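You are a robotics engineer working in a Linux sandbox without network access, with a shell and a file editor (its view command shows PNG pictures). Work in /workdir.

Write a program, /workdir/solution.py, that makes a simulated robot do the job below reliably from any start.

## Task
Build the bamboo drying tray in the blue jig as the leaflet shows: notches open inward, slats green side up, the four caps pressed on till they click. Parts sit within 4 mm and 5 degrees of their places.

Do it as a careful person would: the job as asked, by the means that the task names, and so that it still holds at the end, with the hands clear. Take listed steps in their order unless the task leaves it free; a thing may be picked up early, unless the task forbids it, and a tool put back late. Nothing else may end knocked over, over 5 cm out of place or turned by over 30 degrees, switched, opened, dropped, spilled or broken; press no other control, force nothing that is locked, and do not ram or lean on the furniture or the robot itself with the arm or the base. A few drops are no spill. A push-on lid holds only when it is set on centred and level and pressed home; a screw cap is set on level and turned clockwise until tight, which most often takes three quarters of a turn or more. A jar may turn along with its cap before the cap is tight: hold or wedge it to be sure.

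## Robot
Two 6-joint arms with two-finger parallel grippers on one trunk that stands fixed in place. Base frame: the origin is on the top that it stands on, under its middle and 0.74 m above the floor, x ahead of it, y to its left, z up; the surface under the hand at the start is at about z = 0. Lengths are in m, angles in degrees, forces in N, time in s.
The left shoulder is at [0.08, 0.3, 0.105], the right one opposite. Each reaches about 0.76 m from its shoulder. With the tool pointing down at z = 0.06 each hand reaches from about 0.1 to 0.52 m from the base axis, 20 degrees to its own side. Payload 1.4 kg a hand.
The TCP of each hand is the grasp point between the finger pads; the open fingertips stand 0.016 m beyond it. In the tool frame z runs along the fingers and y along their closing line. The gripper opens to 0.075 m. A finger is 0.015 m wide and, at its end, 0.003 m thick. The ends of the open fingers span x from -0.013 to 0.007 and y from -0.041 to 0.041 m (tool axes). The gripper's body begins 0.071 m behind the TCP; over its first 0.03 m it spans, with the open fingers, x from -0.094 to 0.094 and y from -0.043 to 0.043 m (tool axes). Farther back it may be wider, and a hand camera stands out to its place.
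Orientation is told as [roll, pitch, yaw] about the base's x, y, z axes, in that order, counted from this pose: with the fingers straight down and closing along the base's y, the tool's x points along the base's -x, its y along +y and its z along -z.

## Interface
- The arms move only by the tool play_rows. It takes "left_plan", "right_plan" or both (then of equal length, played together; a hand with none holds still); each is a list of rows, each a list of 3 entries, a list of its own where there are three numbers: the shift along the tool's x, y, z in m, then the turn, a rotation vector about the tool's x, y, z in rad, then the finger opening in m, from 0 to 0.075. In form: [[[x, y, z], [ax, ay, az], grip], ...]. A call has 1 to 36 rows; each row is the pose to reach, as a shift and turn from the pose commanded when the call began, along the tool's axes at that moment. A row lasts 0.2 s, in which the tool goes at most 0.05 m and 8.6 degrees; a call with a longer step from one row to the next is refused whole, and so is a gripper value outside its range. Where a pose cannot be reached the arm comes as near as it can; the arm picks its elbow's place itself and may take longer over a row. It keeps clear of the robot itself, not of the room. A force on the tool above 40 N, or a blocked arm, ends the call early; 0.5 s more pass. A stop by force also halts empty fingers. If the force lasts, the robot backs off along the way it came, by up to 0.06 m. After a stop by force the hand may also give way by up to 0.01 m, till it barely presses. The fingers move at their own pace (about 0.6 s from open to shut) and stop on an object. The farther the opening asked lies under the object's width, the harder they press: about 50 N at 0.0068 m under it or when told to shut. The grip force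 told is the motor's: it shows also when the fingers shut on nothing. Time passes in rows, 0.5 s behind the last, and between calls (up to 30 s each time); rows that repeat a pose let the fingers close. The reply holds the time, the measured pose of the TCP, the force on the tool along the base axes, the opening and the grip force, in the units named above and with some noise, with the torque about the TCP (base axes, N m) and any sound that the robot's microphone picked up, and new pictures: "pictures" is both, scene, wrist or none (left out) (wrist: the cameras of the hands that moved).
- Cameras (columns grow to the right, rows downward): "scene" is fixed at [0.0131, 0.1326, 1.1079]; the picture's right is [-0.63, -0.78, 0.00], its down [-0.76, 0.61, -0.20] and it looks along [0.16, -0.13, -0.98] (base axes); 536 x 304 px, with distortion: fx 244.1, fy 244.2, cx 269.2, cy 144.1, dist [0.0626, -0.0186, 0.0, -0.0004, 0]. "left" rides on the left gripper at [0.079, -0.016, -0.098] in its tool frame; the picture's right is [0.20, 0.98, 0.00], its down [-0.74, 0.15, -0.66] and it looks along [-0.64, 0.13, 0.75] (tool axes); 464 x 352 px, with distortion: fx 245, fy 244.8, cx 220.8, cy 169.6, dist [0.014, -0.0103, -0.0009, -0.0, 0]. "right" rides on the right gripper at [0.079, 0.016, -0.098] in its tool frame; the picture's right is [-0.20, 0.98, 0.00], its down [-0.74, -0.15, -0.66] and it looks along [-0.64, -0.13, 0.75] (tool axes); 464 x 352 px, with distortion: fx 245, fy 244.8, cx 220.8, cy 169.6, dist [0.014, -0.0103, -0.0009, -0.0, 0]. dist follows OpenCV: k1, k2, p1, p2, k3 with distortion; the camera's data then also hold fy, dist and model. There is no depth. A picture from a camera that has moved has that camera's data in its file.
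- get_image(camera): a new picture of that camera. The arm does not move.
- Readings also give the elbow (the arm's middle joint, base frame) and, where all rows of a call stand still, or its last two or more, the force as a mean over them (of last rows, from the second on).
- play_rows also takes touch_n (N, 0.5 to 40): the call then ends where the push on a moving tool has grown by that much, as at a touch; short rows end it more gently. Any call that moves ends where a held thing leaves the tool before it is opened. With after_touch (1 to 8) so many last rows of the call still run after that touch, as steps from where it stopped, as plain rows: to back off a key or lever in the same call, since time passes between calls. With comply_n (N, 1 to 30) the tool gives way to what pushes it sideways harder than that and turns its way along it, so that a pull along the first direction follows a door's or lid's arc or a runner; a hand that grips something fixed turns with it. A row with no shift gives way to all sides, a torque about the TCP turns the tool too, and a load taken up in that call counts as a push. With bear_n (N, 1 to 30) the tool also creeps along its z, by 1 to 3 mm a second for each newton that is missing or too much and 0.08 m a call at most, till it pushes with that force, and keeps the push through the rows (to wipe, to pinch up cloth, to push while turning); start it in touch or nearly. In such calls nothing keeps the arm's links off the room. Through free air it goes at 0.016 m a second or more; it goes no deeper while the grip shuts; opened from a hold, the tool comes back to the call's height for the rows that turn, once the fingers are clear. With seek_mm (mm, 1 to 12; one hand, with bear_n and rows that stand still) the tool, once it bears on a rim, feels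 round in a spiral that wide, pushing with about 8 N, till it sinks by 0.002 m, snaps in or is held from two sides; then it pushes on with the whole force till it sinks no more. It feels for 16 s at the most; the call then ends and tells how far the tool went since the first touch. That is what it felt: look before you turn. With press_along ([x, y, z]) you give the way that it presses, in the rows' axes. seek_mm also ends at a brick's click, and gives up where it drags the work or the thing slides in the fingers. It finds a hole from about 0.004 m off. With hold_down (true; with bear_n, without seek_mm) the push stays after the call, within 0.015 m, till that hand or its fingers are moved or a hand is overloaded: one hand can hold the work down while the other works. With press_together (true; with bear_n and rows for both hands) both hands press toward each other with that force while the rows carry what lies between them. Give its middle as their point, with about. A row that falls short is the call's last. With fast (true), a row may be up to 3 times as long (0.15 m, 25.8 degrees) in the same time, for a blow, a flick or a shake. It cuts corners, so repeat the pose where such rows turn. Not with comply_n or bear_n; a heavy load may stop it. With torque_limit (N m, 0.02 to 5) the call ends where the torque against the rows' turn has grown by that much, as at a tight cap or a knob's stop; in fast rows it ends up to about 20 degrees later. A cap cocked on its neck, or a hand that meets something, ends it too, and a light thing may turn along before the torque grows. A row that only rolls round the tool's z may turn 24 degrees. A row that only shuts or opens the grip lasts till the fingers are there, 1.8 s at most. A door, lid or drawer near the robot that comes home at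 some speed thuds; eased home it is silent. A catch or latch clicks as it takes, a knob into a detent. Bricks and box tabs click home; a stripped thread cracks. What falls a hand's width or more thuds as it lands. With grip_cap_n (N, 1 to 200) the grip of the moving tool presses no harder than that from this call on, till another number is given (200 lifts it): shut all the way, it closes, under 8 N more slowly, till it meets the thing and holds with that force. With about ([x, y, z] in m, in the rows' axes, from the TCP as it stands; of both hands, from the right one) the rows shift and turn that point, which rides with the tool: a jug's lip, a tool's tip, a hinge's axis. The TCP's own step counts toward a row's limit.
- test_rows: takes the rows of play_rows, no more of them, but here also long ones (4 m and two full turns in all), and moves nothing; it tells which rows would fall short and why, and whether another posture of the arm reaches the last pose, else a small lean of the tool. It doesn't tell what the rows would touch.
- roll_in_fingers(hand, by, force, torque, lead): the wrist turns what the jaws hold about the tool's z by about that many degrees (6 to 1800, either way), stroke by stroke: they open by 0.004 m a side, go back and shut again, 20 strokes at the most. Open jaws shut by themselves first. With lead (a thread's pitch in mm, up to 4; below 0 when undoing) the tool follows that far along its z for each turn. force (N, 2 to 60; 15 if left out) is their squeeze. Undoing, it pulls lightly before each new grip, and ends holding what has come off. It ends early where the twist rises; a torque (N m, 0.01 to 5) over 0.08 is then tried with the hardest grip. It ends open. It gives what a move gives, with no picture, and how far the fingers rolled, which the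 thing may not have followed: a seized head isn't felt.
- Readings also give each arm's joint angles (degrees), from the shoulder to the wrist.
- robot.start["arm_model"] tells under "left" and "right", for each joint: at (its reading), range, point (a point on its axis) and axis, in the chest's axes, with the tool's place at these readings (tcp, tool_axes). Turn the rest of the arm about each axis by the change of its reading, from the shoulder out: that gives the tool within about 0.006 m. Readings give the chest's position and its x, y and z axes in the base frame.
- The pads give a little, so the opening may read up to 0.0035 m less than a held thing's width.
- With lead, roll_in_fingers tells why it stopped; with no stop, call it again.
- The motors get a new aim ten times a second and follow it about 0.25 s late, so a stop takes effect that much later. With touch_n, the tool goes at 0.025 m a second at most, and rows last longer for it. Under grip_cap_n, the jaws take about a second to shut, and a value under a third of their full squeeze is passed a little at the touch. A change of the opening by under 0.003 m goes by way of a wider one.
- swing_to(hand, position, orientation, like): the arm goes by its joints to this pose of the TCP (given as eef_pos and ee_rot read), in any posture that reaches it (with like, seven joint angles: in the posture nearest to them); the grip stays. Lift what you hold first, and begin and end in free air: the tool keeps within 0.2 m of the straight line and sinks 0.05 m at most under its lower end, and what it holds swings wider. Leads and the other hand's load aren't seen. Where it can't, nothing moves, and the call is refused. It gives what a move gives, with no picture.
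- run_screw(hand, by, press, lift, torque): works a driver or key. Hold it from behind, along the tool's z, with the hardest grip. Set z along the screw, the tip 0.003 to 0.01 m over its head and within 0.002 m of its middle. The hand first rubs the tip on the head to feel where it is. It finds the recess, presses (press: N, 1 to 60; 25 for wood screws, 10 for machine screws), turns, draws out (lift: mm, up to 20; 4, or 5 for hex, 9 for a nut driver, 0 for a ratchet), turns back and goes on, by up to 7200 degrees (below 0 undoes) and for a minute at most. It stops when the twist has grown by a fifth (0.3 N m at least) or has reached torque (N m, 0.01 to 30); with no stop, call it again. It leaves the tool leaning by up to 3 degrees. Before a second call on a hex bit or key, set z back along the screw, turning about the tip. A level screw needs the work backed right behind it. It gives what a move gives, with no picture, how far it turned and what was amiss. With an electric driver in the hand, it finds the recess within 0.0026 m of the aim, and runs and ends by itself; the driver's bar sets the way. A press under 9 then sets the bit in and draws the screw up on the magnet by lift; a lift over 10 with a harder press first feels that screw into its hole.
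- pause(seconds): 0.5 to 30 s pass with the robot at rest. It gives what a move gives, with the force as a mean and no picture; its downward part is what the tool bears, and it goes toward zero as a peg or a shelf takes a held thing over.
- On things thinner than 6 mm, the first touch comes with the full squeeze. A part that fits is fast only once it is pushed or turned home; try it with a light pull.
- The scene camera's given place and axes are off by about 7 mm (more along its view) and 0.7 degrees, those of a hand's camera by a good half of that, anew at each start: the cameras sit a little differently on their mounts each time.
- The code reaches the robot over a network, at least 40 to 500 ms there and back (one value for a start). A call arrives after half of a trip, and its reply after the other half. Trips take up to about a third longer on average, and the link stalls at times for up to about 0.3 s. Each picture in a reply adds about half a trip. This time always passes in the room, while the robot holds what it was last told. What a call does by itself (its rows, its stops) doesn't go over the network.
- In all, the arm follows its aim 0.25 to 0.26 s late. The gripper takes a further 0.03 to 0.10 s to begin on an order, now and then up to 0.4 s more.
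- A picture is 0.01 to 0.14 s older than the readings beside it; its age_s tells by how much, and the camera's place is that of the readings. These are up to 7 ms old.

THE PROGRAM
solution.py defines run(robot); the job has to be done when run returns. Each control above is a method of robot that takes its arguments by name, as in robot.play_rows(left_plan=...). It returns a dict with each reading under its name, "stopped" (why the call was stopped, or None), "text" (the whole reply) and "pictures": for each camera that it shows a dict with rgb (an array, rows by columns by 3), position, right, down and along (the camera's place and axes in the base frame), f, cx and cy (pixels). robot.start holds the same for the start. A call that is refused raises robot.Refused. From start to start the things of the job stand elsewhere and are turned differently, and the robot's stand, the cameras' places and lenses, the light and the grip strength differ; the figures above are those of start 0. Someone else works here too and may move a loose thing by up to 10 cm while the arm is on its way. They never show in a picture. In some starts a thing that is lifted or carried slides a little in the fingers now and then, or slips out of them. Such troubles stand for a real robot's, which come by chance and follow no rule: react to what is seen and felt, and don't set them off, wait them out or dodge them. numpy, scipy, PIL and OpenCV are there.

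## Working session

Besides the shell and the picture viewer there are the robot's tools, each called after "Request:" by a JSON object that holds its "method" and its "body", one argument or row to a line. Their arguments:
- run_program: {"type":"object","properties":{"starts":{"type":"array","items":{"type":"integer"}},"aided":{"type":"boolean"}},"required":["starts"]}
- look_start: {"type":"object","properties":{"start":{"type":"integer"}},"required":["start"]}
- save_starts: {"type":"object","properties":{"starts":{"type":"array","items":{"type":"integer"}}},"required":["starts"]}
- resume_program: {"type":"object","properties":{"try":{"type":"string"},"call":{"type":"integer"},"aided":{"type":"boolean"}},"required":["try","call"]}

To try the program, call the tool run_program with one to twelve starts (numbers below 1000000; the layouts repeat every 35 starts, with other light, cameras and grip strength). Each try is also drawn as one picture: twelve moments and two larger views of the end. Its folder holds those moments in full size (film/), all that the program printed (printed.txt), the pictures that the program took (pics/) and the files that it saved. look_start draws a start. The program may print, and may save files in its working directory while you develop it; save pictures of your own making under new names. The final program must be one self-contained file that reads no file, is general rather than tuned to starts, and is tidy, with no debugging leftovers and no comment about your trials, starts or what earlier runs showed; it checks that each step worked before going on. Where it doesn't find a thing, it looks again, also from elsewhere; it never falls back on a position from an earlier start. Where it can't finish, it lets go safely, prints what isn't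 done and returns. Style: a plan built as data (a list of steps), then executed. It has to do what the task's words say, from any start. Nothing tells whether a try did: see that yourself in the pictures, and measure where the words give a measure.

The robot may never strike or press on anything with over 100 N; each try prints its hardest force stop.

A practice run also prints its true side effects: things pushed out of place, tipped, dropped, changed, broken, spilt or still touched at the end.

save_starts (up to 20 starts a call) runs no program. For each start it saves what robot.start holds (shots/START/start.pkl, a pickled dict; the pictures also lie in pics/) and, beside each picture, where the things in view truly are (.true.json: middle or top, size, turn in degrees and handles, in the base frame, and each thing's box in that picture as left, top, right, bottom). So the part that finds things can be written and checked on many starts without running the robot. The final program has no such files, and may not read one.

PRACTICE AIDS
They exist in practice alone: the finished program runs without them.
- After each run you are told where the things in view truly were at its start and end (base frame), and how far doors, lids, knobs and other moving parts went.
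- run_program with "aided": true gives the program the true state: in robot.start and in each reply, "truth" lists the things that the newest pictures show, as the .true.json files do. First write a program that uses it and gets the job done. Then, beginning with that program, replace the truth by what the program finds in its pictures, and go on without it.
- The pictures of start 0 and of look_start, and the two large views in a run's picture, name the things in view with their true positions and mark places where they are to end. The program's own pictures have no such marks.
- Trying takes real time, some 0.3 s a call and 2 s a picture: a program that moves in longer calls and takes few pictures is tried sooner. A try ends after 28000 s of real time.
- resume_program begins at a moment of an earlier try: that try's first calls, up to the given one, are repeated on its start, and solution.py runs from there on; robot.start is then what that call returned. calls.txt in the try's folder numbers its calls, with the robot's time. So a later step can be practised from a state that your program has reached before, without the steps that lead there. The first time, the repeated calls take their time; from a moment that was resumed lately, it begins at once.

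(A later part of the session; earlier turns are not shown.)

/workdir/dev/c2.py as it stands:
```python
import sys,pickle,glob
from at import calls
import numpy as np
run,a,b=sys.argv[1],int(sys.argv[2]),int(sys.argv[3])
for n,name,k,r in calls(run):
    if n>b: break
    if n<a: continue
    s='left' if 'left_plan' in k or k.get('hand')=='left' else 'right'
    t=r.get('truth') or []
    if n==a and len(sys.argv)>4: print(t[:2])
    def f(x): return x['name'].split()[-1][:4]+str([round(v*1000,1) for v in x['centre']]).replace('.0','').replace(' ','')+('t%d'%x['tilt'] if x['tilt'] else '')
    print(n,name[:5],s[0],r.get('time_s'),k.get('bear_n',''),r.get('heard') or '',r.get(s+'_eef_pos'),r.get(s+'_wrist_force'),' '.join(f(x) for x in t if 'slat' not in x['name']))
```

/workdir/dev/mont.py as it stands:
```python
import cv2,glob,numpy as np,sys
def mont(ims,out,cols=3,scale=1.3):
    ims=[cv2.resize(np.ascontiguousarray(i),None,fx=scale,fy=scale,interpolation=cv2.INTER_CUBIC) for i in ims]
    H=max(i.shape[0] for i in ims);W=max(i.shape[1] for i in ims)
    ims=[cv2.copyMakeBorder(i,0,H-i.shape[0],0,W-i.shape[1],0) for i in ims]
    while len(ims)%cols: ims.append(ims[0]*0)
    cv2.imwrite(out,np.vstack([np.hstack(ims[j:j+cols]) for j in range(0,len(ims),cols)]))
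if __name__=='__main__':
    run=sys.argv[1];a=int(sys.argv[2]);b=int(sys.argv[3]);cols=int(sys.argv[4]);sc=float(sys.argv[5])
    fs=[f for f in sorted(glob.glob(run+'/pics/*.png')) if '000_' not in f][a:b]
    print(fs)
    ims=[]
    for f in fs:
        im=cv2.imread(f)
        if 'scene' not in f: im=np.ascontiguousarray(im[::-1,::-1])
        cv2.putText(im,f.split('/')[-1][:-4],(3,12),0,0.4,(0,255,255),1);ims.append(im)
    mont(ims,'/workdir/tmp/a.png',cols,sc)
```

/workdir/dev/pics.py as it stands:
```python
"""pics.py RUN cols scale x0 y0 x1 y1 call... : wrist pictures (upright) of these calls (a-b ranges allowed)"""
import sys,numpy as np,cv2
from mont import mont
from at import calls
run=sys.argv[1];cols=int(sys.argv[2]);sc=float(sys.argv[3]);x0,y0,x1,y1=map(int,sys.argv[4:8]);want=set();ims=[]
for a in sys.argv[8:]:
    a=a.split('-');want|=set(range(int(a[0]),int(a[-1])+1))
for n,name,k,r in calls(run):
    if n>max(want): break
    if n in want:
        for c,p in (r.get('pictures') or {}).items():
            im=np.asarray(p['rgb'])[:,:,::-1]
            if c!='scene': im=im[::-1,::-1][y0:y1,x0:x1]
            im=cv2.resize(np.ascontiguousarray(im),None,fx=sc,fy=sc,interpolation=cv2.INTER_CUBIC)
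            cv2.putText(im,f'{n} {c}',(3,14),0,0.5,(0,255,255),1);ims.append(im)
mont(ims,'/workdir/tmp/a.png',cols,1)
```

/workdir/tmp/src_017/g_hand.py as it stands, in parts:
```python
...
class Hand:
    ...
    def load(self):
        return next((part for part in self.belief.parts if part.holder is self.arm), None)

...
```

```bash
cd /workdir; for s in 38 48; do echo == $s; grep -v "settle\|try \|look \|STOP\|patch\|in hand" runs/017_start$s/log.txt | awk '/STEP 20/{p=1} p' | awk '/trial/{ if (c[$1]++<3) print; next} {print}' | grep -v "bear\|miss\|width\|steady" | cut -c1-190 | head -90; done
```

```text
== 38
 328   1536  2084| STEP 20 fit the cap at x = +0.072, y = -0.132 of the jig
 328   1536  2085| fit the cap at x = +0.072, y = -0.132 of the jig: fit right cost 0.1 form 0 tilt 10 at -0.001 opening 0.031 from [ 0.129 -0.153  0.   ]
 331   1553  2103|   at grasp [-0.5  0.1  1.3 -0.2 -0.2  0. ]
 340   1589  2197|   down 0.5 [[-0.0, -0.6, 2.4], [-0.0, -0.6, 2.4]]
 358   1644  2337| PRINT While trying to fit the cap at x = +0.072, y = -0.132 of the jig: the cap did not click
 358   1644  2338| fit the cap at x = +0.072, y = -0.132 of the jig: press right cost 0.1 form 0 tilt 10 at -0.001 opening 0.027 from [ 0.074 -0.134  0.056]
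 363   1669  2374|   at grasp [ 0.2 -0.5  2.3 -0.3 -0.3 -0.1]
 364   1671  2381|   at grasp again [ 0.6 -0.4  0.8 -0.3 -0.4 -0.2]
 384   1728  2541| PRINT While trying to fit the cap at x = +0.072, y = -0.132 of the jig: the cap did not click
 384   1728  2541| fit the cap at x = +0.072, y = -0.132 of the jig: press right cost 0.1 form 0 tilt 10 at -0.001 opening 0.031 from [ 0.074 -0.133  0.056]
 389   1753  2575|   at grasp [ 1.5  0.3  3.1 -0.2 -0.5 -0.2]
 390   1756  2582|   at grasp again [ 1.3 -1.1  0.4 -0.4 -0.6 -0.2]
 410   1813  2708| PRINT Not done: no click was heard at the step to fit the cap at x = +0.072, y = -0.132 of the jig
 410   1813  2708| STEP 21 fit the cap at x = -0.072, y = -0.132 of the jig
 410   1813  2709| fit the cap at x = -0.072, y = -0.132 of the jig: fit right cost 0.4 form 0 tilt 10 at -0.001 opening 0.027 from [ 0.111 -0.023  0.001]
 412   1822  2717| PRINT While trying to fit the cap at x = -0.072, y = -0.132 of the jig: the cap is not where it was
 421   1864  2757|   trial cap 1 0.54 [ 0.113 -0.023  0.   ] 90 1
 421   1864  2757|   FOUND
 421   1864  2757|   trial cap 0 0.5 [ 0.111 -0.023  0.   ] 0 0
 421   1864  2757|   trial cap 1 0.5 [ 0.112 -0.024  0.   ] -92 0
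 421   1864  2759| fit the cap at x = -0.072, y = -0.132 of the jig: fit right cost 2.0 form 0 tilt 28 at -0.004 opening 0.031 from [ 0.265 -0.063  0.   ]
 424   1891  2780|   at grasp [ 0.3 -1.1  3.  -0.1 -0.2 -0.1]
 425   1893  2782|   at grasp again [ 1.   0.3 -2.3 -0.  -0.5  0.1]
 431   1915  2823|   down 0.5 [[0.3, -0.3, 2.4], [0.3, -0.3, 2.4]]
heard: snap
 436   1928  2853| STEP 22 fit the cap at x = +0.072, y = +0.132 of the jig
 436   1928  2855| fit the cap at x = +0.072, y = +0.132 of the jig: lay right cost 5.6 form 0 tilt 47 at -0.006 opening 0.031 from [ 0.312 -0.327 -0.   ]
 439   1947  2870|   at grasp [-0.3  0.2  0.6 -0.1 -0.  -0.2]
 445   1971  2902|   laid [[3.8, 0.1, 1.5], [3.8, 0.1, 1.5]]
 447   1976  2909| fit the cap at x = +0.072, y = +0.132 of the jig: fit right cost 0.0 form 0 tilt 10 at -0.001 opening 0.031 from [-0.157  0.248  0.   ]
 450   1994  2924|   at grasp [-0.5 -0.4  1.2  0.  -0.1  0.1]
 456   2015  2956|   down 0.5 [[0.4, 0.3, 2.3], [0.4, 0.3, 2.3]]
heard: snap
 461   2027  2987| STEP 23 fit the cap at x = -0.072, y = +0.132 of the jig
 461   2027  2987| fit the cap at x = -0.072, y = +0.132 of the jig: drag right cost 4.3 form 1 tilt 10 at -0.001 opening 0.000 from [ 0.113 -0.023  0.   ]
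 463   2040  3000|    ends [0.72 0.62]
 464   2043  3003|   drag [ 2.8 -1.   2.7 -0.4 -0.9  0. ]
 465   2048  3008|   drag [ -0.5  -1.9 -10.   -0.2  -0.2  -0.4]
 472   2086  3058|   trial cap 1 0.56 [ 0.115 -0.024 -0.   ] 153 1
 472   2086  3058|   FOUND
 472   2086  3058|   trial cap 1 0.53 [ 0.116 -0.024 -0.   ] -22 0
 472   2086  3058|   trial cap 0 0.53 [ 0.116 -0.023 -0.   ] 0 0
 472   2086  3059| fit the cap at x = -0.072, y = +0.132 of the jig: lay right cost 5.4 form 1 tilt 0 at -0.001 opening 0.022 from [ 0.116 -0.024 -0.   ]
 474   2108  3079|    ends [0.7  0.69]
 475   2113  3083|   at grasp [-0.3  1.2  0.8  0.   0.   0.2]
 480   2130  3112|   laid [[1.1, 2.6, 0.6], [1.1, 2.6, 0.5]]
 482   2136  3119| fit the cap at x = -0.072, y = +0.132 of the jig: tip right cost 1.0 form 1 tilt 28 at 0.004 opening 0.031 from [ 0.029  0.297 -0.   ]
 484   2146  3130|    ends [0.65 0.48]
 485   2151  3134|   at grasp [ 0.8  0.6  1.7  0.1 -0.3  0. ]
 491   2175  3174|   laid [[2.3, -0.5, 1.1], [2.1, -0.4, 1.2]]
 493   2179  3180| PRINT While trying to fit the cap at x = -0.072, y = +0.132 of the jig: the cap has to be looked for where it was laid down
 502   2224  3231|   trial cap 1 0.76 [ 0.172 -0.045 -0.   ] 94 1
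 502   2224  3231|   FOUND
 502   2224  3231|   trial cap 1 0.69 [ 0.172 -0.046  0.   ] -90 0
 502   2224  3231|   trial cap 1 0.6 [ 0.104  0.18  -0.   ] 62 0
 502   2224  3232| fit the cap at x = -0.072, y = +0.132 of the jig: tip right cost 1.0 form 1 tilt 28 at 0.004 opening 0.031 from [ 0.172 -0.045 -0.   ]
 504   2239  3247|    ends [0.85 0.49]
 505   2244  3252|   at grasp [ 0.4 -0.7  2.4 -0.2 -0.2 -0.1]
 506   2247  3254|   at grasp again [ 0.7 -0.1  0.3 -0.2 -0.5 -0.1]
 511   2264  3286|   laid [[2.2, 0.1, 1.4], [1.8, 0.2, 1.3]]
 513   2269  3291| PRINT While trying to fit the cap at x = -0.072, y = +0.132 of the jig: the cap has to be looked for where it was laid down
 521   2311  3338|   trial cap 1 0.65 [ 0.158  0.103 -0.   ] 98 1
 521   2311  3338|   FOUND
 521   2311  3338|   trial cap 0 0.64 [0.156 0.105 0.   ] 0 0
 521   2311  3338|   trial cap 2 0.59 [ 0.154  0.104 -0.   ] 0 0
 521   2311  3338| fit the cap at x = -0.072, y = +0.132 of the jig: tip right cost 1.0 form 1 tilt 28 at 0.004 opening 0.031 from [ 0.157  0.105 -0.   ]
 523   2331  3357|    ends [0.63 0.51]
 524   2337  3362|   at grasp [-0.7 -0.1  2.   0.  -0.1 -0.2]
 525   2340  3364|   at grasp again [ 1.2  0.2  0.1  0.  -0.3  0. ]
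 531   2364  3400|   laid [[1.5, -0.2, 2.6], [1.3, -0.1, 2.7]]
 533   2369  3405| PRINT While trying to fit the cap at x = -0.072, y = +0.132 of the jig: the cap has to be looked for where it was laid down
 540   2407  3447|   trial cap 1 0.78 [ 0.173 -0.044  0.   ] 88 1
 540   2407  3447|   FOUND
 540   2407  3447|   trial cap 1 0.72 [ 0.173 -0.045  0.   ] -94 0
 540   2407  3447|   trial cap 0 0.48 [ 0.171 -0.046 -0.   ] 0 0
 540   2407  3447| fit the cap at x = -0.072, y = +0.132 of the jig: tip right cost 1.0 form 1 tilt 28 at 0.004 opening 0.031 from [ 0.173 -0.044  0.   ]
 542   2430  3467|    ends [0.86 0.57]
 543   2435  3472|   at grasp [ 0.4 -0.2  2.2 -0.2 -0.2  0.1]
 544   2437  3474|   at grasp again [ 0.4 -0.4 -1.7 -0.  -0.2 -0.2]
 549   2454  3502|   laid [[1.2, 0.3, -0.2], [1.2, 0.2, -0.2]]
 551   2459  3507| PRINT While trying to fit the cap at x = -0.072, y = +0.132 of the jig: the cap has to be looked for where it was laid down
 559   2499  3557|   trial cap 0 0.77 [0.154 0.104 0.   ] 0 1
 559   2499  3557|   FOUND
 559   2499  3557|   trial cap 0 0.77 [0.154 0.104 0.   ] 0 0
 559   2499  3557|   trial cap 1 0.68 [0.156 0.105 0.   ] -92 0
 559   2499  3558| fit the cap at x = -0.072, y = +0.132 of the jig: fit right cost 0.0 form 0 tilt 10 at -0.001 opening 0.031 from [0.154 0.105 0.   ]
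 563   2526  3585|   at grasp [-0.4  0.5  2.4 -0.1 -0.2 -0.1]
 564   2529  3587|   at grasp again [ 0.5 -0.5 -1.1 -0.1 -0.  -0.1]
 570   2550  3623|   down 0.5 [[-0.1, 0.5, 1.0], [-0.1, 0.5, 1.0]]
 587   2596  3750| PRINT While trying to fit the cap at x = -0.072, y = +0.132 of the jig: the cap did not click
== 48
 326   1475  1932| STEP 20 fit the cap at x = +0.072, y = -0.132 of the jig
 326   1475  1934| fit the cap at x = +0.072, y = -0.132 of the jig: fit right cost 0.0 form 0 tilt 10 at -0.001 opening 0.031 from [ 0.141 -0.096  0.   ]
 330   1510  1965|   at grasp [ 1.2  0.5  2.8  0.2 -0.5 -0.2]
 331   1512  1967|   at grasp again [ 2.4  0.6  2.   0.2 -0.6 -0.1]
 340   1544  2054|   down 0.5 [[0.3, 0.3, 3.5], [0.3, 0.3, 3.5]]
 358   1593  2201| PRINT While trying to fit the cap at x = +0.072, y = -0.132 of the jig: the cap did not click
 358   1593  2201| fit the cap at x = +0.072, y = -0.132 of the jig: press right cost 0.1 form 0 tilt 10 at -0.001 opening 0.027 from [ 0.074 -0.131  0.056]
 363   1615  2240|   at grasp [ 0.3 -0.5  1.9 -0.1 -0.4 -0.2]
 383   1666  2397| PRINT While trying to fit the cap at x = +0.072, y = -0.132 of the jig: the cap did not click
 383   1666  2397| fit the cap at x = +0.072, y = -0.132 of the jig: press right cost 0.1 form 0 tilt 10 at -0.001 opening 0.027 from [ 0.073 -0.13   0.056]
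 388   1687  2436|   at grasp [ 0.9  0.7  0.2 -0.2 -0.  -0. ]
 408   1738  2584| PRINT Not done: no click was heard at the step to fit the cap at x = +0.072, y = -0.132 of the jig
 408   1738  2584| STEP 21 fit the cap at x = -0.072, y = -0.132 of the jig
 408   1738  2585| fit the cap at x = -0.072, y = -0.132 of the jig: fit right cost 0.4 form 0 tilt 20 at 0.000 opening 0.031 from [ 0.209 -0.125  0.   ]
 409   1745  2592| PRINT While trying to fit the cap at x = -0.072, y = -0.132 of the jig: the cap is not where it was
 417   1783  2637|   trial cap 2 0.63 [ 0.207 -0.126 -0.   ] 0 1
 417   1783  2637|   FOUND
 417   1783  2637|   trial cap 2 0.63 [ 0.209 -0.126 -0.   ] 0 0
 417   1783  2637|   trial cap 1 0.56 [ 0.21  -0.125 -0.   ] -16 0
 417   1783  2639| fit the cap at x = -0.072, y = -0.132 of the jig: fit right cost 0.3 form 0 tilt 20 at -0.003 opening 0.031 from [ 0.261 -0.172  0.   ]
 421   1815  2661|   at grasp [-0.2  0.3  1.6  0.  -0.1 -0. ]
 430   1849  2720|   down 0.5 [[-0.6, -0.3, 0.3], [-0.6, -0.3, 0.3]]
heard: snap
 436   1865  2761| STEP 22 fit the cap at x = +0.072, y = +0.132 of the jig
 436   1865  2764| fit the cap at x = +0.072, y = +0.132 of the jig: tip right cost 2.0 form 2 tilt 20 at 0.000 opening 0.031 from [ 0.209 -0.125 -0.   ]
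 437   1875  2771| PRINT While trying to fit the cap at x = +0.072, y = +0.132 of the jig: the cap is not where it was
 444   1914  2812|   trial cap 0 0.61 [ 0.364 -0.289 -0.   ] 0 1
 444   1914  2812|   trial cap 1 0.54 [ 0.209 -0.121  0.   ] 16 1
 444   1914  2812|   FOUND
 444   1914  2812|   trial cap 2 0.5 [ 0.209 -0.126 -0.   ] 0 0
 444   1914  2815| fit the cap at x = +0.072, y = +0.132 of the jig: lay right cost 3.3 form 0 tilt 42 at -0.005 opening 0.031 from [ 0.364 -0.288  0.   ]
 447   1938  2834|   at grasp [ 1.  -0.4  3.   0.  -0.1 -0.2]
 448   1941  2836|   at grasp again [ 1.2  0.5 -2.2  0.  -0.6  0. ]
 454   1960  2863|   laid [[-0.3, 1.2, 2.6], [-0.3, 1.2, 2.6]]
 456   1965  2869| fit the cap at x = +0.072, y = +0.132 of the jig: fit left cost 0.0 form 0 tilt 10 at 0.001 opening 0.031 from [ 0.156  0.143 -0.   ]
 460   1990  2888|   at grasp [ 0.6 -0.6  2.  -0.1 -0.3  0.2]
 461   1993  2891|   at grasp again [-0.8 -0.4 -0.8 -0.1 -0.1  0.1]
 468   2016  2928|   down 0.5 [[-0.5, 0.3, 2.9], [-0.5, 0.3, 2.9]]
heard: snap
 473   2028  2956| STEP 23 fit the cap at x = -0.072, y = +0.132 of the jig
 473   2028  2957| fit the cap at x = -0.072, y = +0.132 of the jig: lay right cost 4.7 form 1 tilt 10 at -0.001 opening 0.031 from [ 0.209 -0.122  0.   ]
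 475   2040  2967| PRINT While trying to fit the cap at x = -0.072, y = +0.132 of the jig: the cap lies otherwise than it did
 475   2040  2968| fit the cap at x = -0.072, y = +0.132 of the jig: lay right cost 3.8 form 1 tilt 20 at -0.003 opening 0.031 from [ 0.215 -0.121  0.   ]
 477   2050  2978|    ends [0.53 0.66]
 477   2050  2978| PRINT While trying to fit the cap at x = -0.072, y = +0.132 of the jig: the cap lies otherwise than it did
 477   2050  2979| fit the cap at x = -0.072, y = +0.132 of the jig: lay right cost 4.7 form 1 tilt 10 at 0.001 opening 0.031 from [ 0.21  -0.124  0.   ]
 479   2060  2990|    ends [0.68 0.59]
 480   2065  2994|   at grasp [-0.9  0.1  1.8  0.1 -0.4  0. ]
 485   2082  3020|   laid [[1.4, 0.8, -0.9], [1.4, 0.8, -0.9]]
 487   2087  3025| fit the cap at x = -0.072, y = +0.132 of the jig: tip right cost 0.8 form 1 tilt 28 at 0.004 opening 0.031 from [ 0.176 -0.22  -0.   ]
 489   2097  3035|    ends [0.53 0.47]
 490   2102  3039|   at grasp [ 2.5 -0.1  2.8  0.1 -0.5  0.1]
 491   2105  3041|   at grasp again [ 1.2 -0.  -1.   0.1 -0.3  0.1]
 497   2124  3073|   laid [[0.1, 0.2, -1.8], [0.2, 0.1, -1.7]]
 499   2129  3078| PRINT While trying to fit the cap at x = -0.072, y = +0.132 of the jig: the cap has to be looked for where it was laid down
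 507   2172  3135|   trial cap 1 0.75 [ 0.153  0.004 -0.   ] -65 1
 507   2172  3135|   FOUND
 507   2172  3135|   trial cap 1 0.73 [0.153 0.004 0.   ] 113 0
 507   2172  3135|   trial cap 1 0.58 [ 0.153  0.004 -0.   ] 113 0
 507   2172  3136| fit the cap at x = -0.072, y = +0.132 of the jig: tip right cost 1.1 form 1 tilt 36 at 0.005 opening 0.031 from [ 0.153  0.003 -0.   ]
 509   2200  3159| PRINT While trying to fit the cap at x = -0.072, y = +0.132 of the jig: the cap is not where it was
 517   2242  3212|   trial cap 1 0.59 [0.154 0.002 0.   ] -69 1
 517   2242  3213|   FOUND
 517   2242  3213|   trial cap 0 0.58 [0.153 0.003 0.   ] 0 0
 517   2242  3213|   trial cap 1 0.58 [0.154 0.002 0.   ] -68 0
 517   2242  3213| fit the cap at x = -0.072, y = +0.132 of the jig: tip right cost 1.1 form 1 tilt 36 at 0.005 opening 0.031 from [0.153 0.003 0.   ]
 520   2273  3242|    ends [0.73 0.5 ]
 521   2278  3246|   at grasp [ 1.1  1.  -0.1  0.3 -0.3  0.1]
 527   2302  3279|   laid [[0.7, -0.8, -2.7], [0.6, -0.9, -2.6]]
 529   2306  3283| PRINT While trying to fit the cap at x = -0.072, y = +0.132 of the jig: the cap has to be looked for where it was laid down
 537   2347  3329|   trial cap 2 0.57 [ 0.18  -0.072 -0.   ] 0 1
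 537   2347  3329|   FOUND
 537   2347  3329|   trial cap 2 0.56 [ 0.179 -0.073 -0.   ] 0 0
 537   2347  3329|   trial cap 0 0.54 [ 0.181 -0.071  0.   ] 0 0
 537   2347  3330| fit the cap at x = -0.072, y = +0.132 of the jig: tip right cost 2.0 form 2 tilt 20 at 0.000 opening 0.031 from [ 0.18  -0.072 -0.   ]
 539   2367  3347| PRINT While trying to fit the cap at x = -0.072, y = +0.132 of the jig: the cap is not where it was
 547   2416  3393|   trial cap 0 0.61 [ 0.182 -0.072  0.   ] 0 1
 547   2416  3393|   FOUND
 547   2416  3393|   trial cap 1 0.54 [ 0.181 -0.069 -0.   ] 176 0
 547   2416  3393|   trial cap 0 0.52 [ 0.179 -0.072 -0.   ] 0 0
 547   2416  3394| fit the cap at x = -0.072, y = +0.132 of the jig: fit right cost 0.4 form 0 tilt 20 at -0.000 opening 0.031 from [ 0.181 -0.071  0.   ]
 551   2448  3421|   at grasp [ 0.1 -0.2 -1.1 -0.   0.2 -0.1]
 557   2469  3458|   down 0.5 [[-0.4, -0.1, 1.2], [-0.4, -0.1, 1.2]]
 574   2513  3575| PRINT While trying to fit the cap at x = -0.072, y = +0.132 of the jig: the cap did not click
 574   2513  3575| fit the cap at x = -0.072, y = +0.132 of the jig: press left cost 0.1 form 0 tilt 10 at 0.000 opening 0.027 from [-0.071  0.133  0.055]
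 578   2537  3597|   at grasp [-0.4 -0.1  0.9 -0.2 -0.2 -0.1]
 597   2582  3710| PRINT While trying to fit the cap at x = -0.072, y = +0.132 of the jig: the cap did not click
 597   2582  3710| fit the cap at x = -0.072, y = +0.132 of the jig: press left cost 0.0 form 0 tilt 10 at -0.001 opening 0.031 from [-0.069  0.131  0.056]
 600   2598  3726|   at grasp [ 1.3 -1.3  2.  -0.4 -0.4 -0.1]
 619   2643  3848| PRINT Not done: no click was heard at the step to fit the cap at x = -0.072, y = +0.132 of the jig
```

```bash
cd /workdir/dev; awk '$1>=410 && $1<=412' ../runs/017_start38/log.txt | cut -c1-150; awk '$1==409 || $1==437 || $1==539 || $1==509' ../runs/017_start48/log.txt | cut -c1-150; python3 pics.py 017_start38 3 2 130 60 350 300 411 412 463 474 484 504; cp ../tmp/a.png ../tmp/b.png; python3 pics.py 017_start48 3 2 130 60 350 300 409 437 475 509 539 549; python3 -c "
import cv2,numpy as np
a=cv2.imread('/workdir/tmp/a.png');b=cv2.imread('/workdir/tmp/b.png');print(a.shape,b.shape);cv2.imwrite('/workdir/tmp/a.png',np.vstack([b,a]))"; python3 c2.py 017_start38 411 412 | cut -c1-300;  python3 c2.py 017_start48 409 409 | cut -c1-300
```

```text
 410   1813  2708| PRINT Not done: no click was heard at the step to fit the cap at x = +0.072, y = -0.132 of the jig
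 410   1813  2708| STEP 21 fit the cap at x = -0.072, y = -0.132 of the jig
 410   1813  2709| fit the cap at x = -0.072, y = -0.132 of the jig: fit right cost 0.4 form 0 tilt 10 at -0.001 opening 0.027 from [ 0.111 -0.023  0.
 411   1817  2713|     try 0.66 offset 0 shows 0.88
 411   1817  2713|    look 0.83 [0.66] took 0 8
 412   1822  2716|    settle [-0.04 -0.09  0.15 -0.01 -0.04  0.09] [-0.8 -0.2 -0.1]
 412   1822  2717|     try 0.0 offset 0 shows 0.44
 412   1822  2717|     try 0.0 offset 0 shows 0.44
 412   1822  2717|     try 0.0 offset 0 shows 0.44
 412   1822  2717|    look 0.80 [0.0, 0.0, 0.0] took 0 0
 412   1822  2717| PRINT While trying to fit the cap at x = -0.072, y = -0.132 of the jig: the cap is not where it was
 409   1745  2592|     try 0.69 offset 0 shows 0.99
 409   1745  2592|    look 0.36 [0.69] took 0 40
 409   1745  2592| PRINT While trying to fit the cap at x = -0.072, y = -0.132 of the jig: the cap is not where it was
 437   1875  2771|     try 0.67 offset 0 shows 0.87
 437   1875  2771|    look 0.37 [0.67] took 0 46
 437   1875  2771| PRINT While trying to fit the cap at x = +0.072, y = +0.132 of the jig: the cap is not where it was
 509   2200  3159|     try 0.84 offset 0 shows 0.99
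 509   2200  3159|    look 0.40 [0.84] took 0 31
 509   2200  3159| PRINT While trying to fit the cap at x = -0.072, y = +0.132 of the jig: the cap is not where it was
 539   2367  3346|     try 0.61 offset 0 shows 0.87
 539   2367  3347|     try 0.61 offset 0 shows 0.87
 539   2367  3347|     try 0.58 offset 0 shows 0.87
 539   2367  3347|    look 0.39 [0.61, 0.61, 0.58] took 0 44
 539   2367  3347| PRINT While trying to fit the cap at x = -0.072, y = +0.132 of the jig: the cap is not where it was
(960, 1320, 3) (960, 1320, 3)
411 play_ r 1817.1   [0.4431, -0.3292, 0.0647] [0.3, 0.2, 0.9] batt[333,-174,40] rail[405,-306,35] stri[405,-306,51] batt[333,-438,40] rail[261,-306,35] stri[261,-306,51] cap[596,-368,10]
412 play_ r 1822.1   [0.4414, -0.3292, 0.0394] [-2.2, 0.2, -0.5] batt[333,-174,40] rail[405,-306,35] stri[405,-306,51] batt[333,-438,40] rail[261,-306,35] stri[261,-306,51] cap[596,-368,10]
409 play_ r 1745.2   [0.5626, -0.1215, 0.0716] [-10.7, -2.3, -4.5] batt[333,127,40] rail[405,-4,35] stri[260,-4,51] batt[333,-137,40] rail[261,-6,35] stri[405,-4,51] cap[540,-130,10]
```

View /workdir/tmp/a.png

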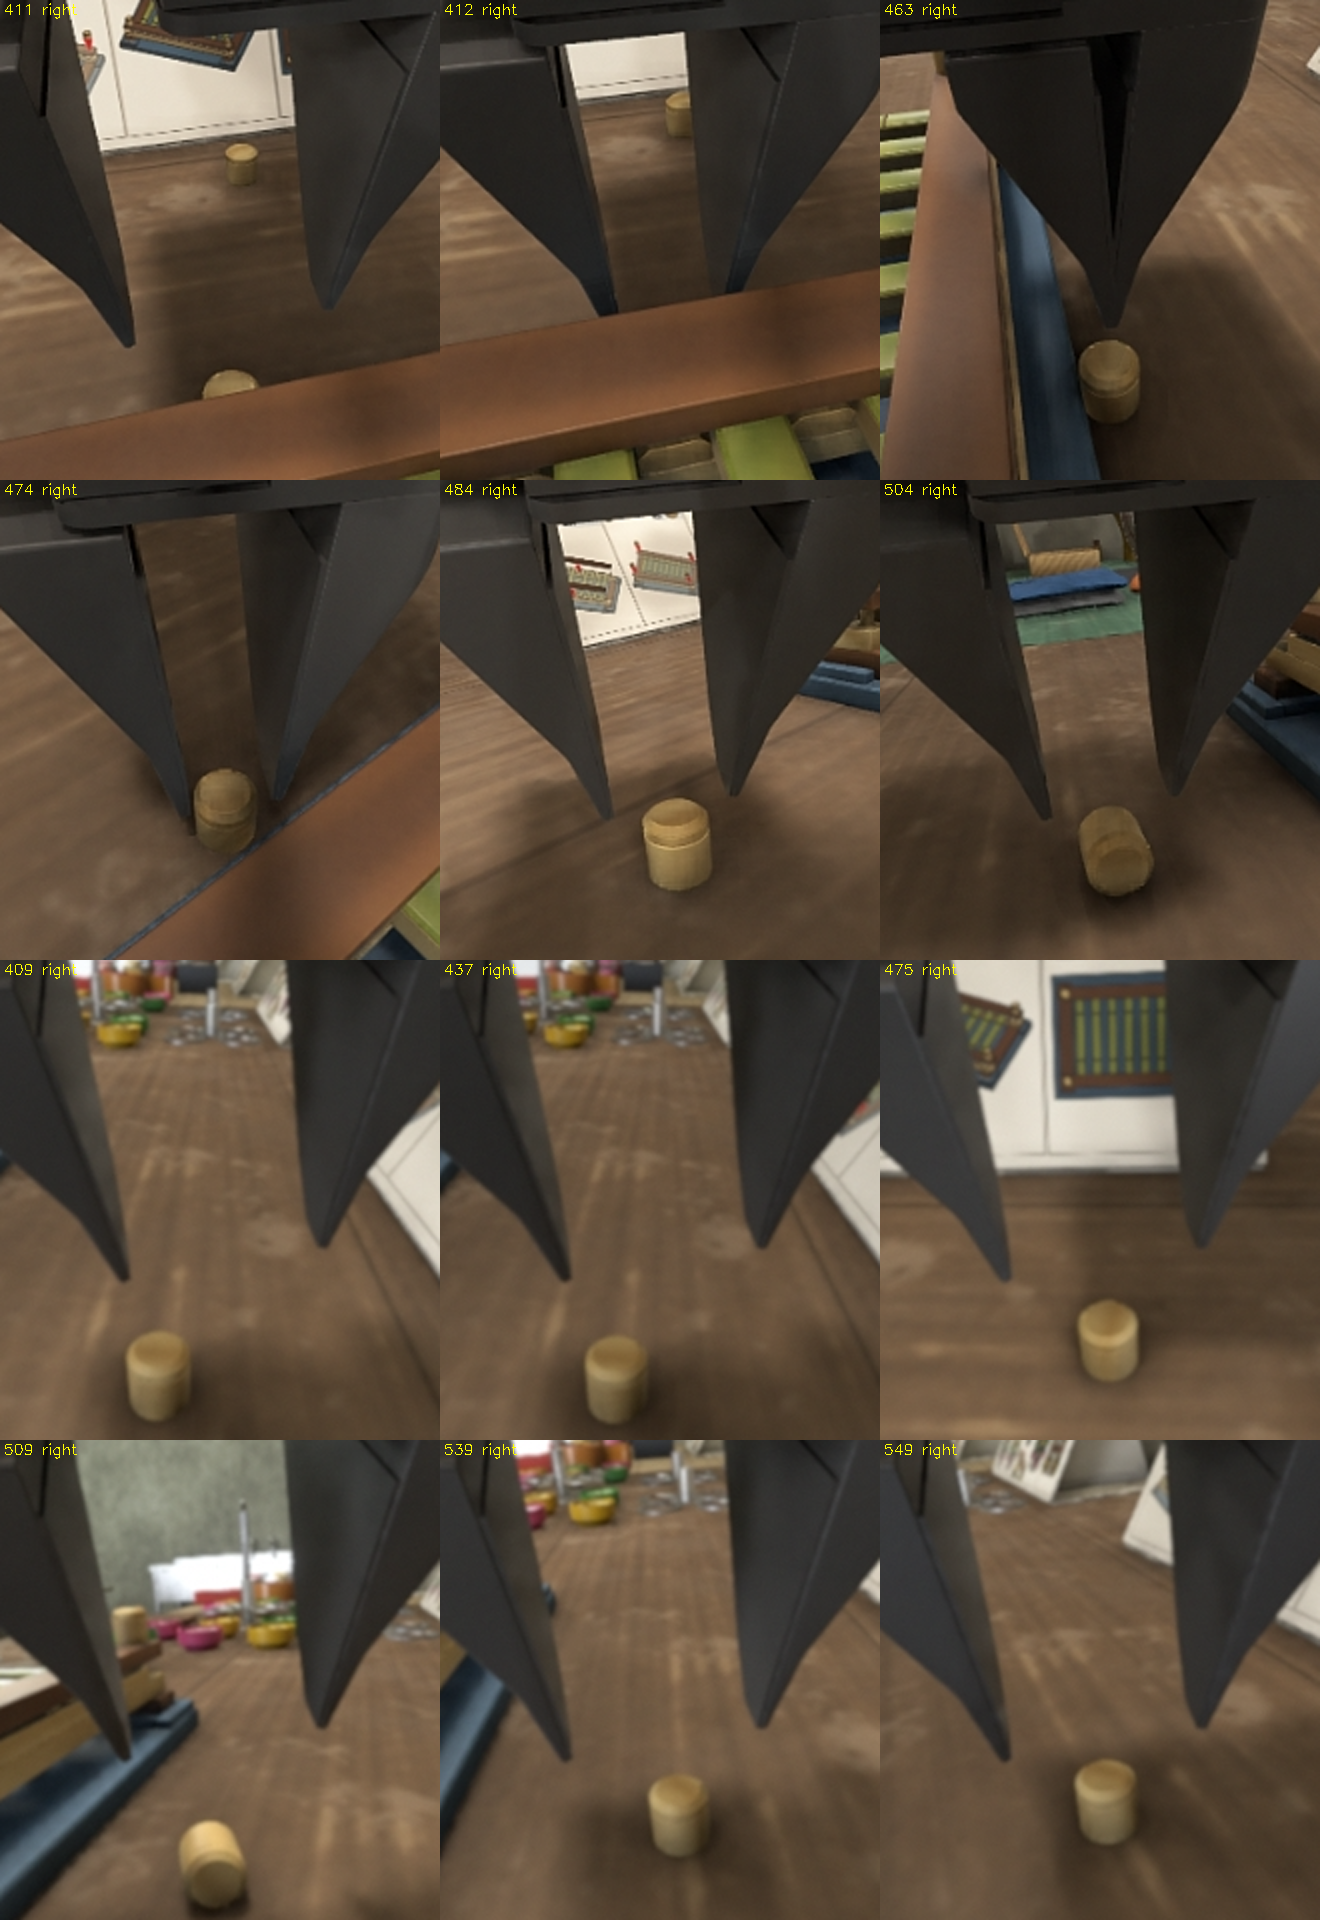

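```bash
cd /workdir/dev; cat > p2.py <<'EOF'
import pickle,glob,numpy as np,cv2
from mont import mont
def detail(im,size):
    l=np.log(im+6.0).astype(np.float32)
    gx,gy=(cv2.Sobel(l,cv2.CV_32F,*o,ksize=3)/8 for o in ((1,0),(0,1)))
    g=((gx+1j*gy)**2).sum(2);g=g/(np.abs(g)+3*0.04**2)
    return cv2.merge([cv2.getRectSubPix(a.astype(np.float32),size,(45,55)) for a in (g.real,g.imag)])
ims=[];rows=[]
for f in sorted(glob.glob('/workdir/tmp/patch_*.pkl')):
    for n,a,b,v in pickle.load(open(f,'rb')):
        m=cv2.matchTemplate(detail(b,(31,57)),detail(a,(19,29)),cv2.TM_CCORR_NORMED)
        best,here=m.max(),m[12:17,4:9].max();at=np.unravel_index(m.argmax(),m.shape);rows.append((best,here))
        if v or best>here+0.02:
            im=cv2.resize(np.hstack([a,b])[20:95,:,::-1].clip(0,255).astype(np.uint8),None,fx=2,fy=2,interpolation=cv2.INTER_CUBIC)
            cv2.putText(im,f'{f[-6:-4]}:{n} {v:d} {best:.2f} {here:.2f} {at[0]-14},{at[1]-6}',(3,14),0,0.5,(0,255,255),1);ims.append(im)
print(len(rows),np.percentile(np.array(rows)[:,1],[0,1,5,25,50]));mont(ims,'/workdir/tmp/a.png',5,1)
EOF
python3 p2.py; cat ../tmp/p1?.txt | grep 017
```

```text
441 [0.12711112 0.19877929 0.30341277 0.51846296 0.67777002]
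017_start55 79
017_start45 70
017_start62 19
017_start38 66
017_start43 48
017_start54 51
017_start60 48
017_start48 60
```

View /workdir/tmp/a.png

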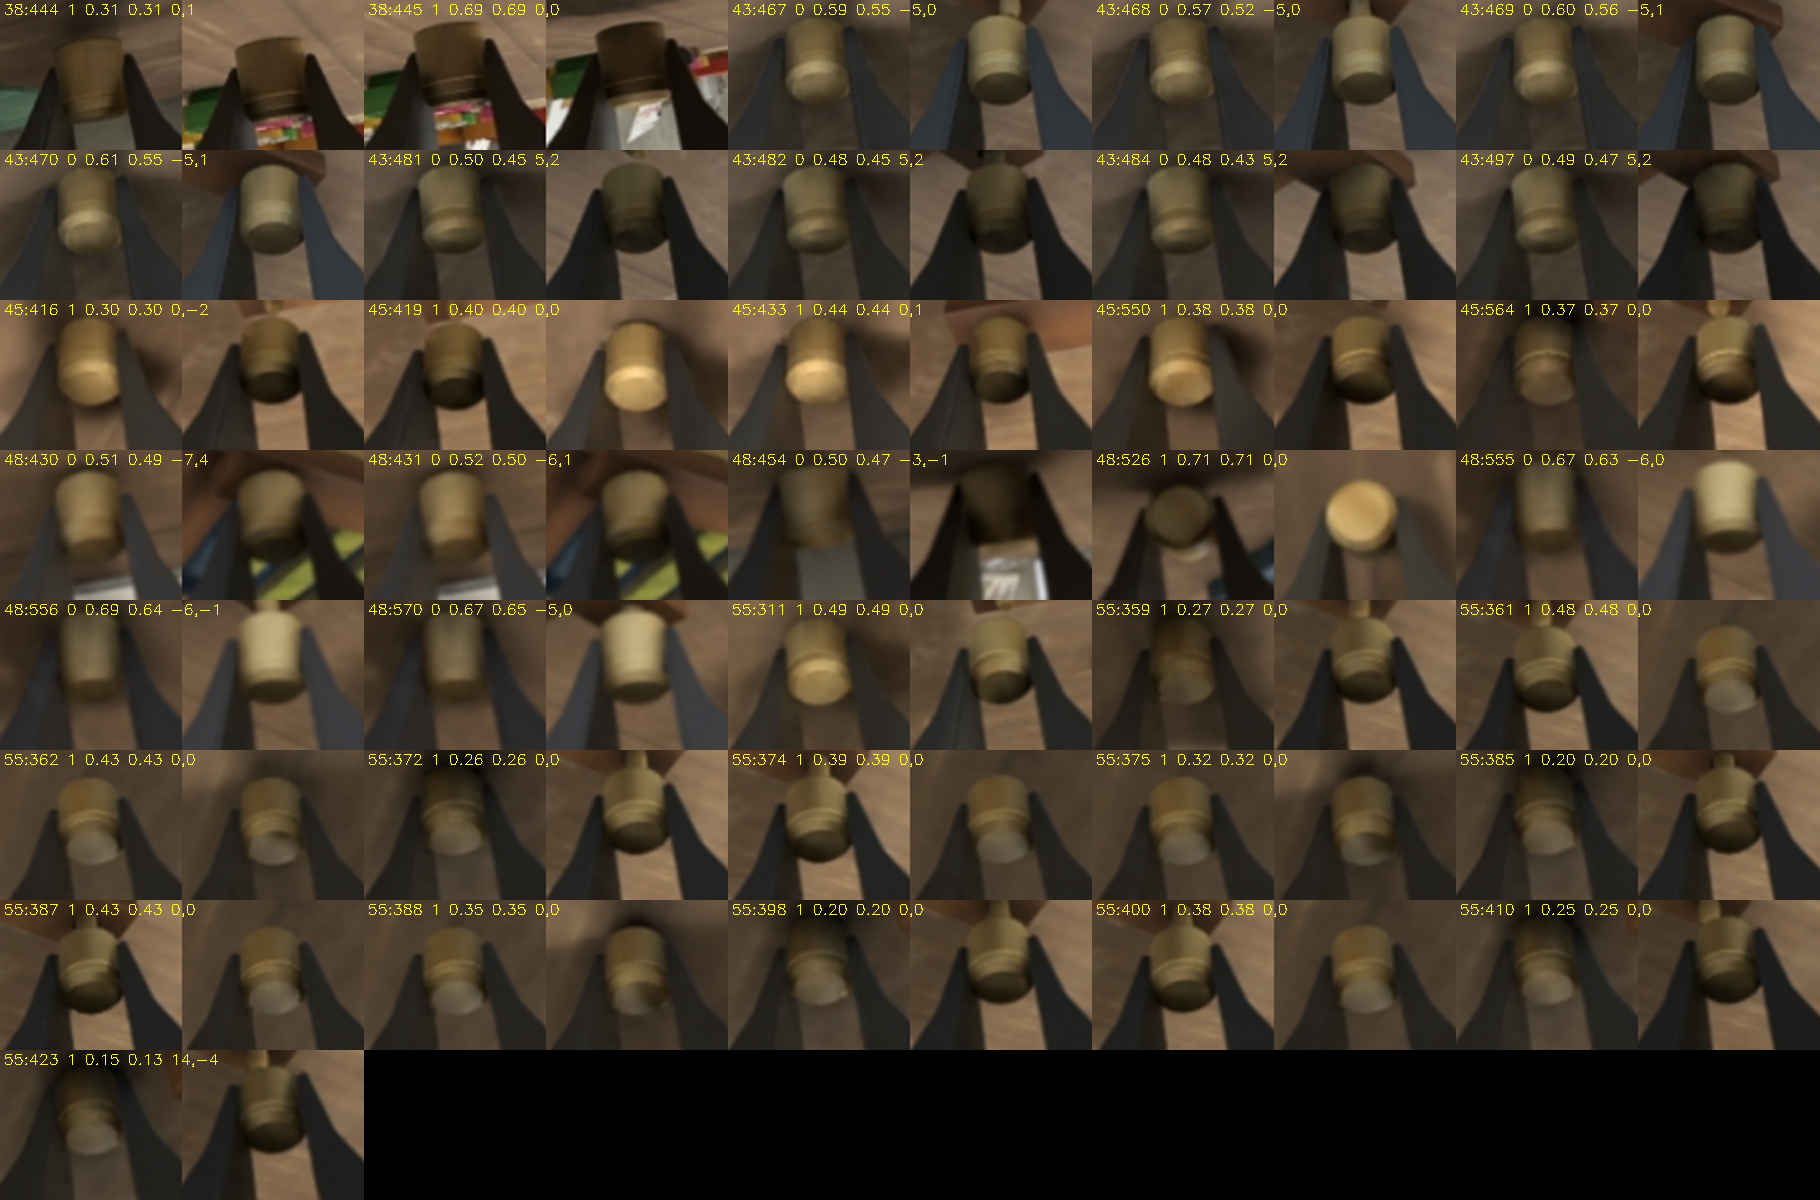

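```bash
cd /workdir/dev; cat > p3.py <<'EOF'
import pickle,glob,numpy as np,cv2
def detail(im,size,k):
    l=np.log(im+6.0).astype(np.float32)
    gx,gy=(cv2.Sobel(l,cv2.CV_32F,*o,ksize=3)/8 for o in ((1,0),(0,1)))
    g=((gx+1j*gy)**2).sum(2);g=g/(np.abs(g)+3*k**2)
    return cv2.merge([cv2.getRectSubPix(a.astype(np.float32),size,(45,55)) for a in (g.real,g.imag)])
D=[x for f in sorted(glob.glob('/workdir/tmp/patch_*.pkl')) for x in pickle.load(open(f,'rb'))]
for k in (0.02,0.04,0.08):
  for w,h in ((19,29),(19,45),(25,45),(15,45)):
    res={}
    for s in (0,-8,8,5):
        r=[]
        for n,a,b,v in D:
            b=b.copy();b[:,29:62]=np.roll(b,s,0)[:,29:62]
            m=cv2.matchTemplate(detail(b,(w+12,h+28),k),detail(a,(w,h),k),cv2.TM_CCORR_NORMED);r.append(m.max()-m[12:17,4:9].max())
        res[s]=np.array(r)
    print(k,w,h,'false max',np.sort(res[0])[-3:].round(2),'detect>0.1',[(res[s]>0.1).mean().round(2) for s in (-8,8,5)])
EOF
python3 p3.py
```

```text
0.02 19 29 false max [0.1  0.11 0.12] detect>0.1 [np.float64(0.95), np.float64(0.9), np.float64(0.89)]
0.02 19 45 false max [0.03 0.04 0.04] detect>0.1 [np.float64(0.97), np.float64(0.94), np.float64(0.91)]
0.02 25 45 false max [0.01 0.01 0.02] detect>0.1 [np.float64(0.98), np.float64(0.93), np.float64(0.9)]
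0.02 15 45 false max [0.08 0.1  0.1 ] detect>0.1 [np.float64(0.94), np.float64(0.93), np.float64(0.91)]
0.04 19 29 false max [0.05 0.06 0.06] detect>0.1 [np.float64(0.94), np.float64(0.9), np.float64(0.89)]
0.04 19 45 false max [0.   0.   0.03] detect>0.1 [np.float64(0.99), np.float64(0.94), np.float64(0.92)]
0.04 25 45 false max [0. 0. 0.] detect>0.1 [np.float64(0.99), np.float64(0.94), np.float64(0.92)]
0.04 15 45 false max [0.04 0.05 0.05] detect>0.1 [np.float64(0.96), np.float64(0.95), np.float64(0.93)]
0.08 19 29 false max [0.12 0.13 0.14] detect>0.1 [np.float64(0.95), np.float64(0.95), np.float64(0.94)]
0.08 19 45 false max [0.01 0.01 0.03] detect>0.1 [np.float64(0.98), np.float64(0.95), np.float64(0.94)]
0.08 25 45 false max [0. 0. 0.] detect>0.1 [np.float64(0.98), np.float64(0.95), np.float64(0.95)]
0.08 15 45 false max [0.01 0.01 0.01] detect>0.1 [np.float64(0.96), np.float64(0.95), np.float64(0.94)]
```

```bash
cd /workdir; for s in 45 54 62 60; do echo == $s; grep -h "PRINT" runs/017_start$s/log.txt | cut -c1-200 | grep -v "cap at"; done
```

```text
== 45
 202    891  1207| PRINT While trying to fit the slat at x = +0.000, y = +0.027 of the jig: the slat lies otherwise than it did
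 203    896  1213| PRINT While trying to fit the slat at x = +0.000, y = +0.027 of the jig: the slat lies otherwise than it did
 221    968  1315| PRINT While trying to fit the slat at x = +0.000, y = +0.054 of the jig: the slat does not sit in the fingers as it was taken
 247   1068  1444| PRINT While trying to fit the slat at x = +0.000, y = +0.081 of the jig: the slat did not come between the fingers
 262   1136  1518| PRINT While trying to fit the slat at x = +0.000, y = +0.081 of the jig: the slat did not come between the fingers
 279   1220  1616| PRINT While trying to fit the slat at x = +0.000, y = +0.081 of the jig: something is in the way of the slat
== 54
 139    641   800| PRINT While trying to fit the slat at x = +0.000, y = -0.081 of the jig: the slat is not where it was
 263   1226  1539| PRINT While trying to fit the slat at x = +0.000, y = +0.054 of the jig: the slat does not sit in the fingers as it was taken
 289   1319  1658| PRINT While trying to fit the slat at x = +0.000, y = +0.081 of the jig: the slat did not come between the fingers
 369   1760  2165| PRINT While trying to fit the slat at x = +0.000, y = +0.108 of the jig: the left arm was stopped: out of reach
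 374   1778  2185| PRINT While trying to fit the slat at x = +0.000, y = +0.108 of the jig: the slat does not sit in the fingers as it was taken
== 62
  92    443   549| PRINT While trying to fit the rail at x = -0.072, y = +0.000 of the jig: the rail lies otherwise than it did
 255   1158  1514| PRINT While trying to fit the slat at x = +0.000, y = +0.108 of the jig: the slat did not come between the fingers
 268   1220  1579| PRINT While trying to fit the slat at x = +0.000, y = +0.108 of the jig: the slat did not come between the fingers
 282   1287  1651| PRINT While trying to fit the slat at x = +0.000, y = +0.108 of the jig: the slat did not come between the fingers
 347   1585  2050| PRINT While trying to fit the strip at x = -0.072, y = +0.000 of the jig: the strip does not sit in the fingers as it was taken
 353   1611  2088| PRINT While trying to fit the strip at x = -0.072, y = +0.000 of the jig: the strip lies otherwise than it did
 355   1624  2101| PRINT While trying to fit the strip at x = -0.072, y = +0.000 of the jig: the strip lies otherwise than it did
== 60
 240   1092  1504| PRINT While trying to fit the slat at x = +0.000, y = +0.108 of the jig: the left arm was stopped: out of reach
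```

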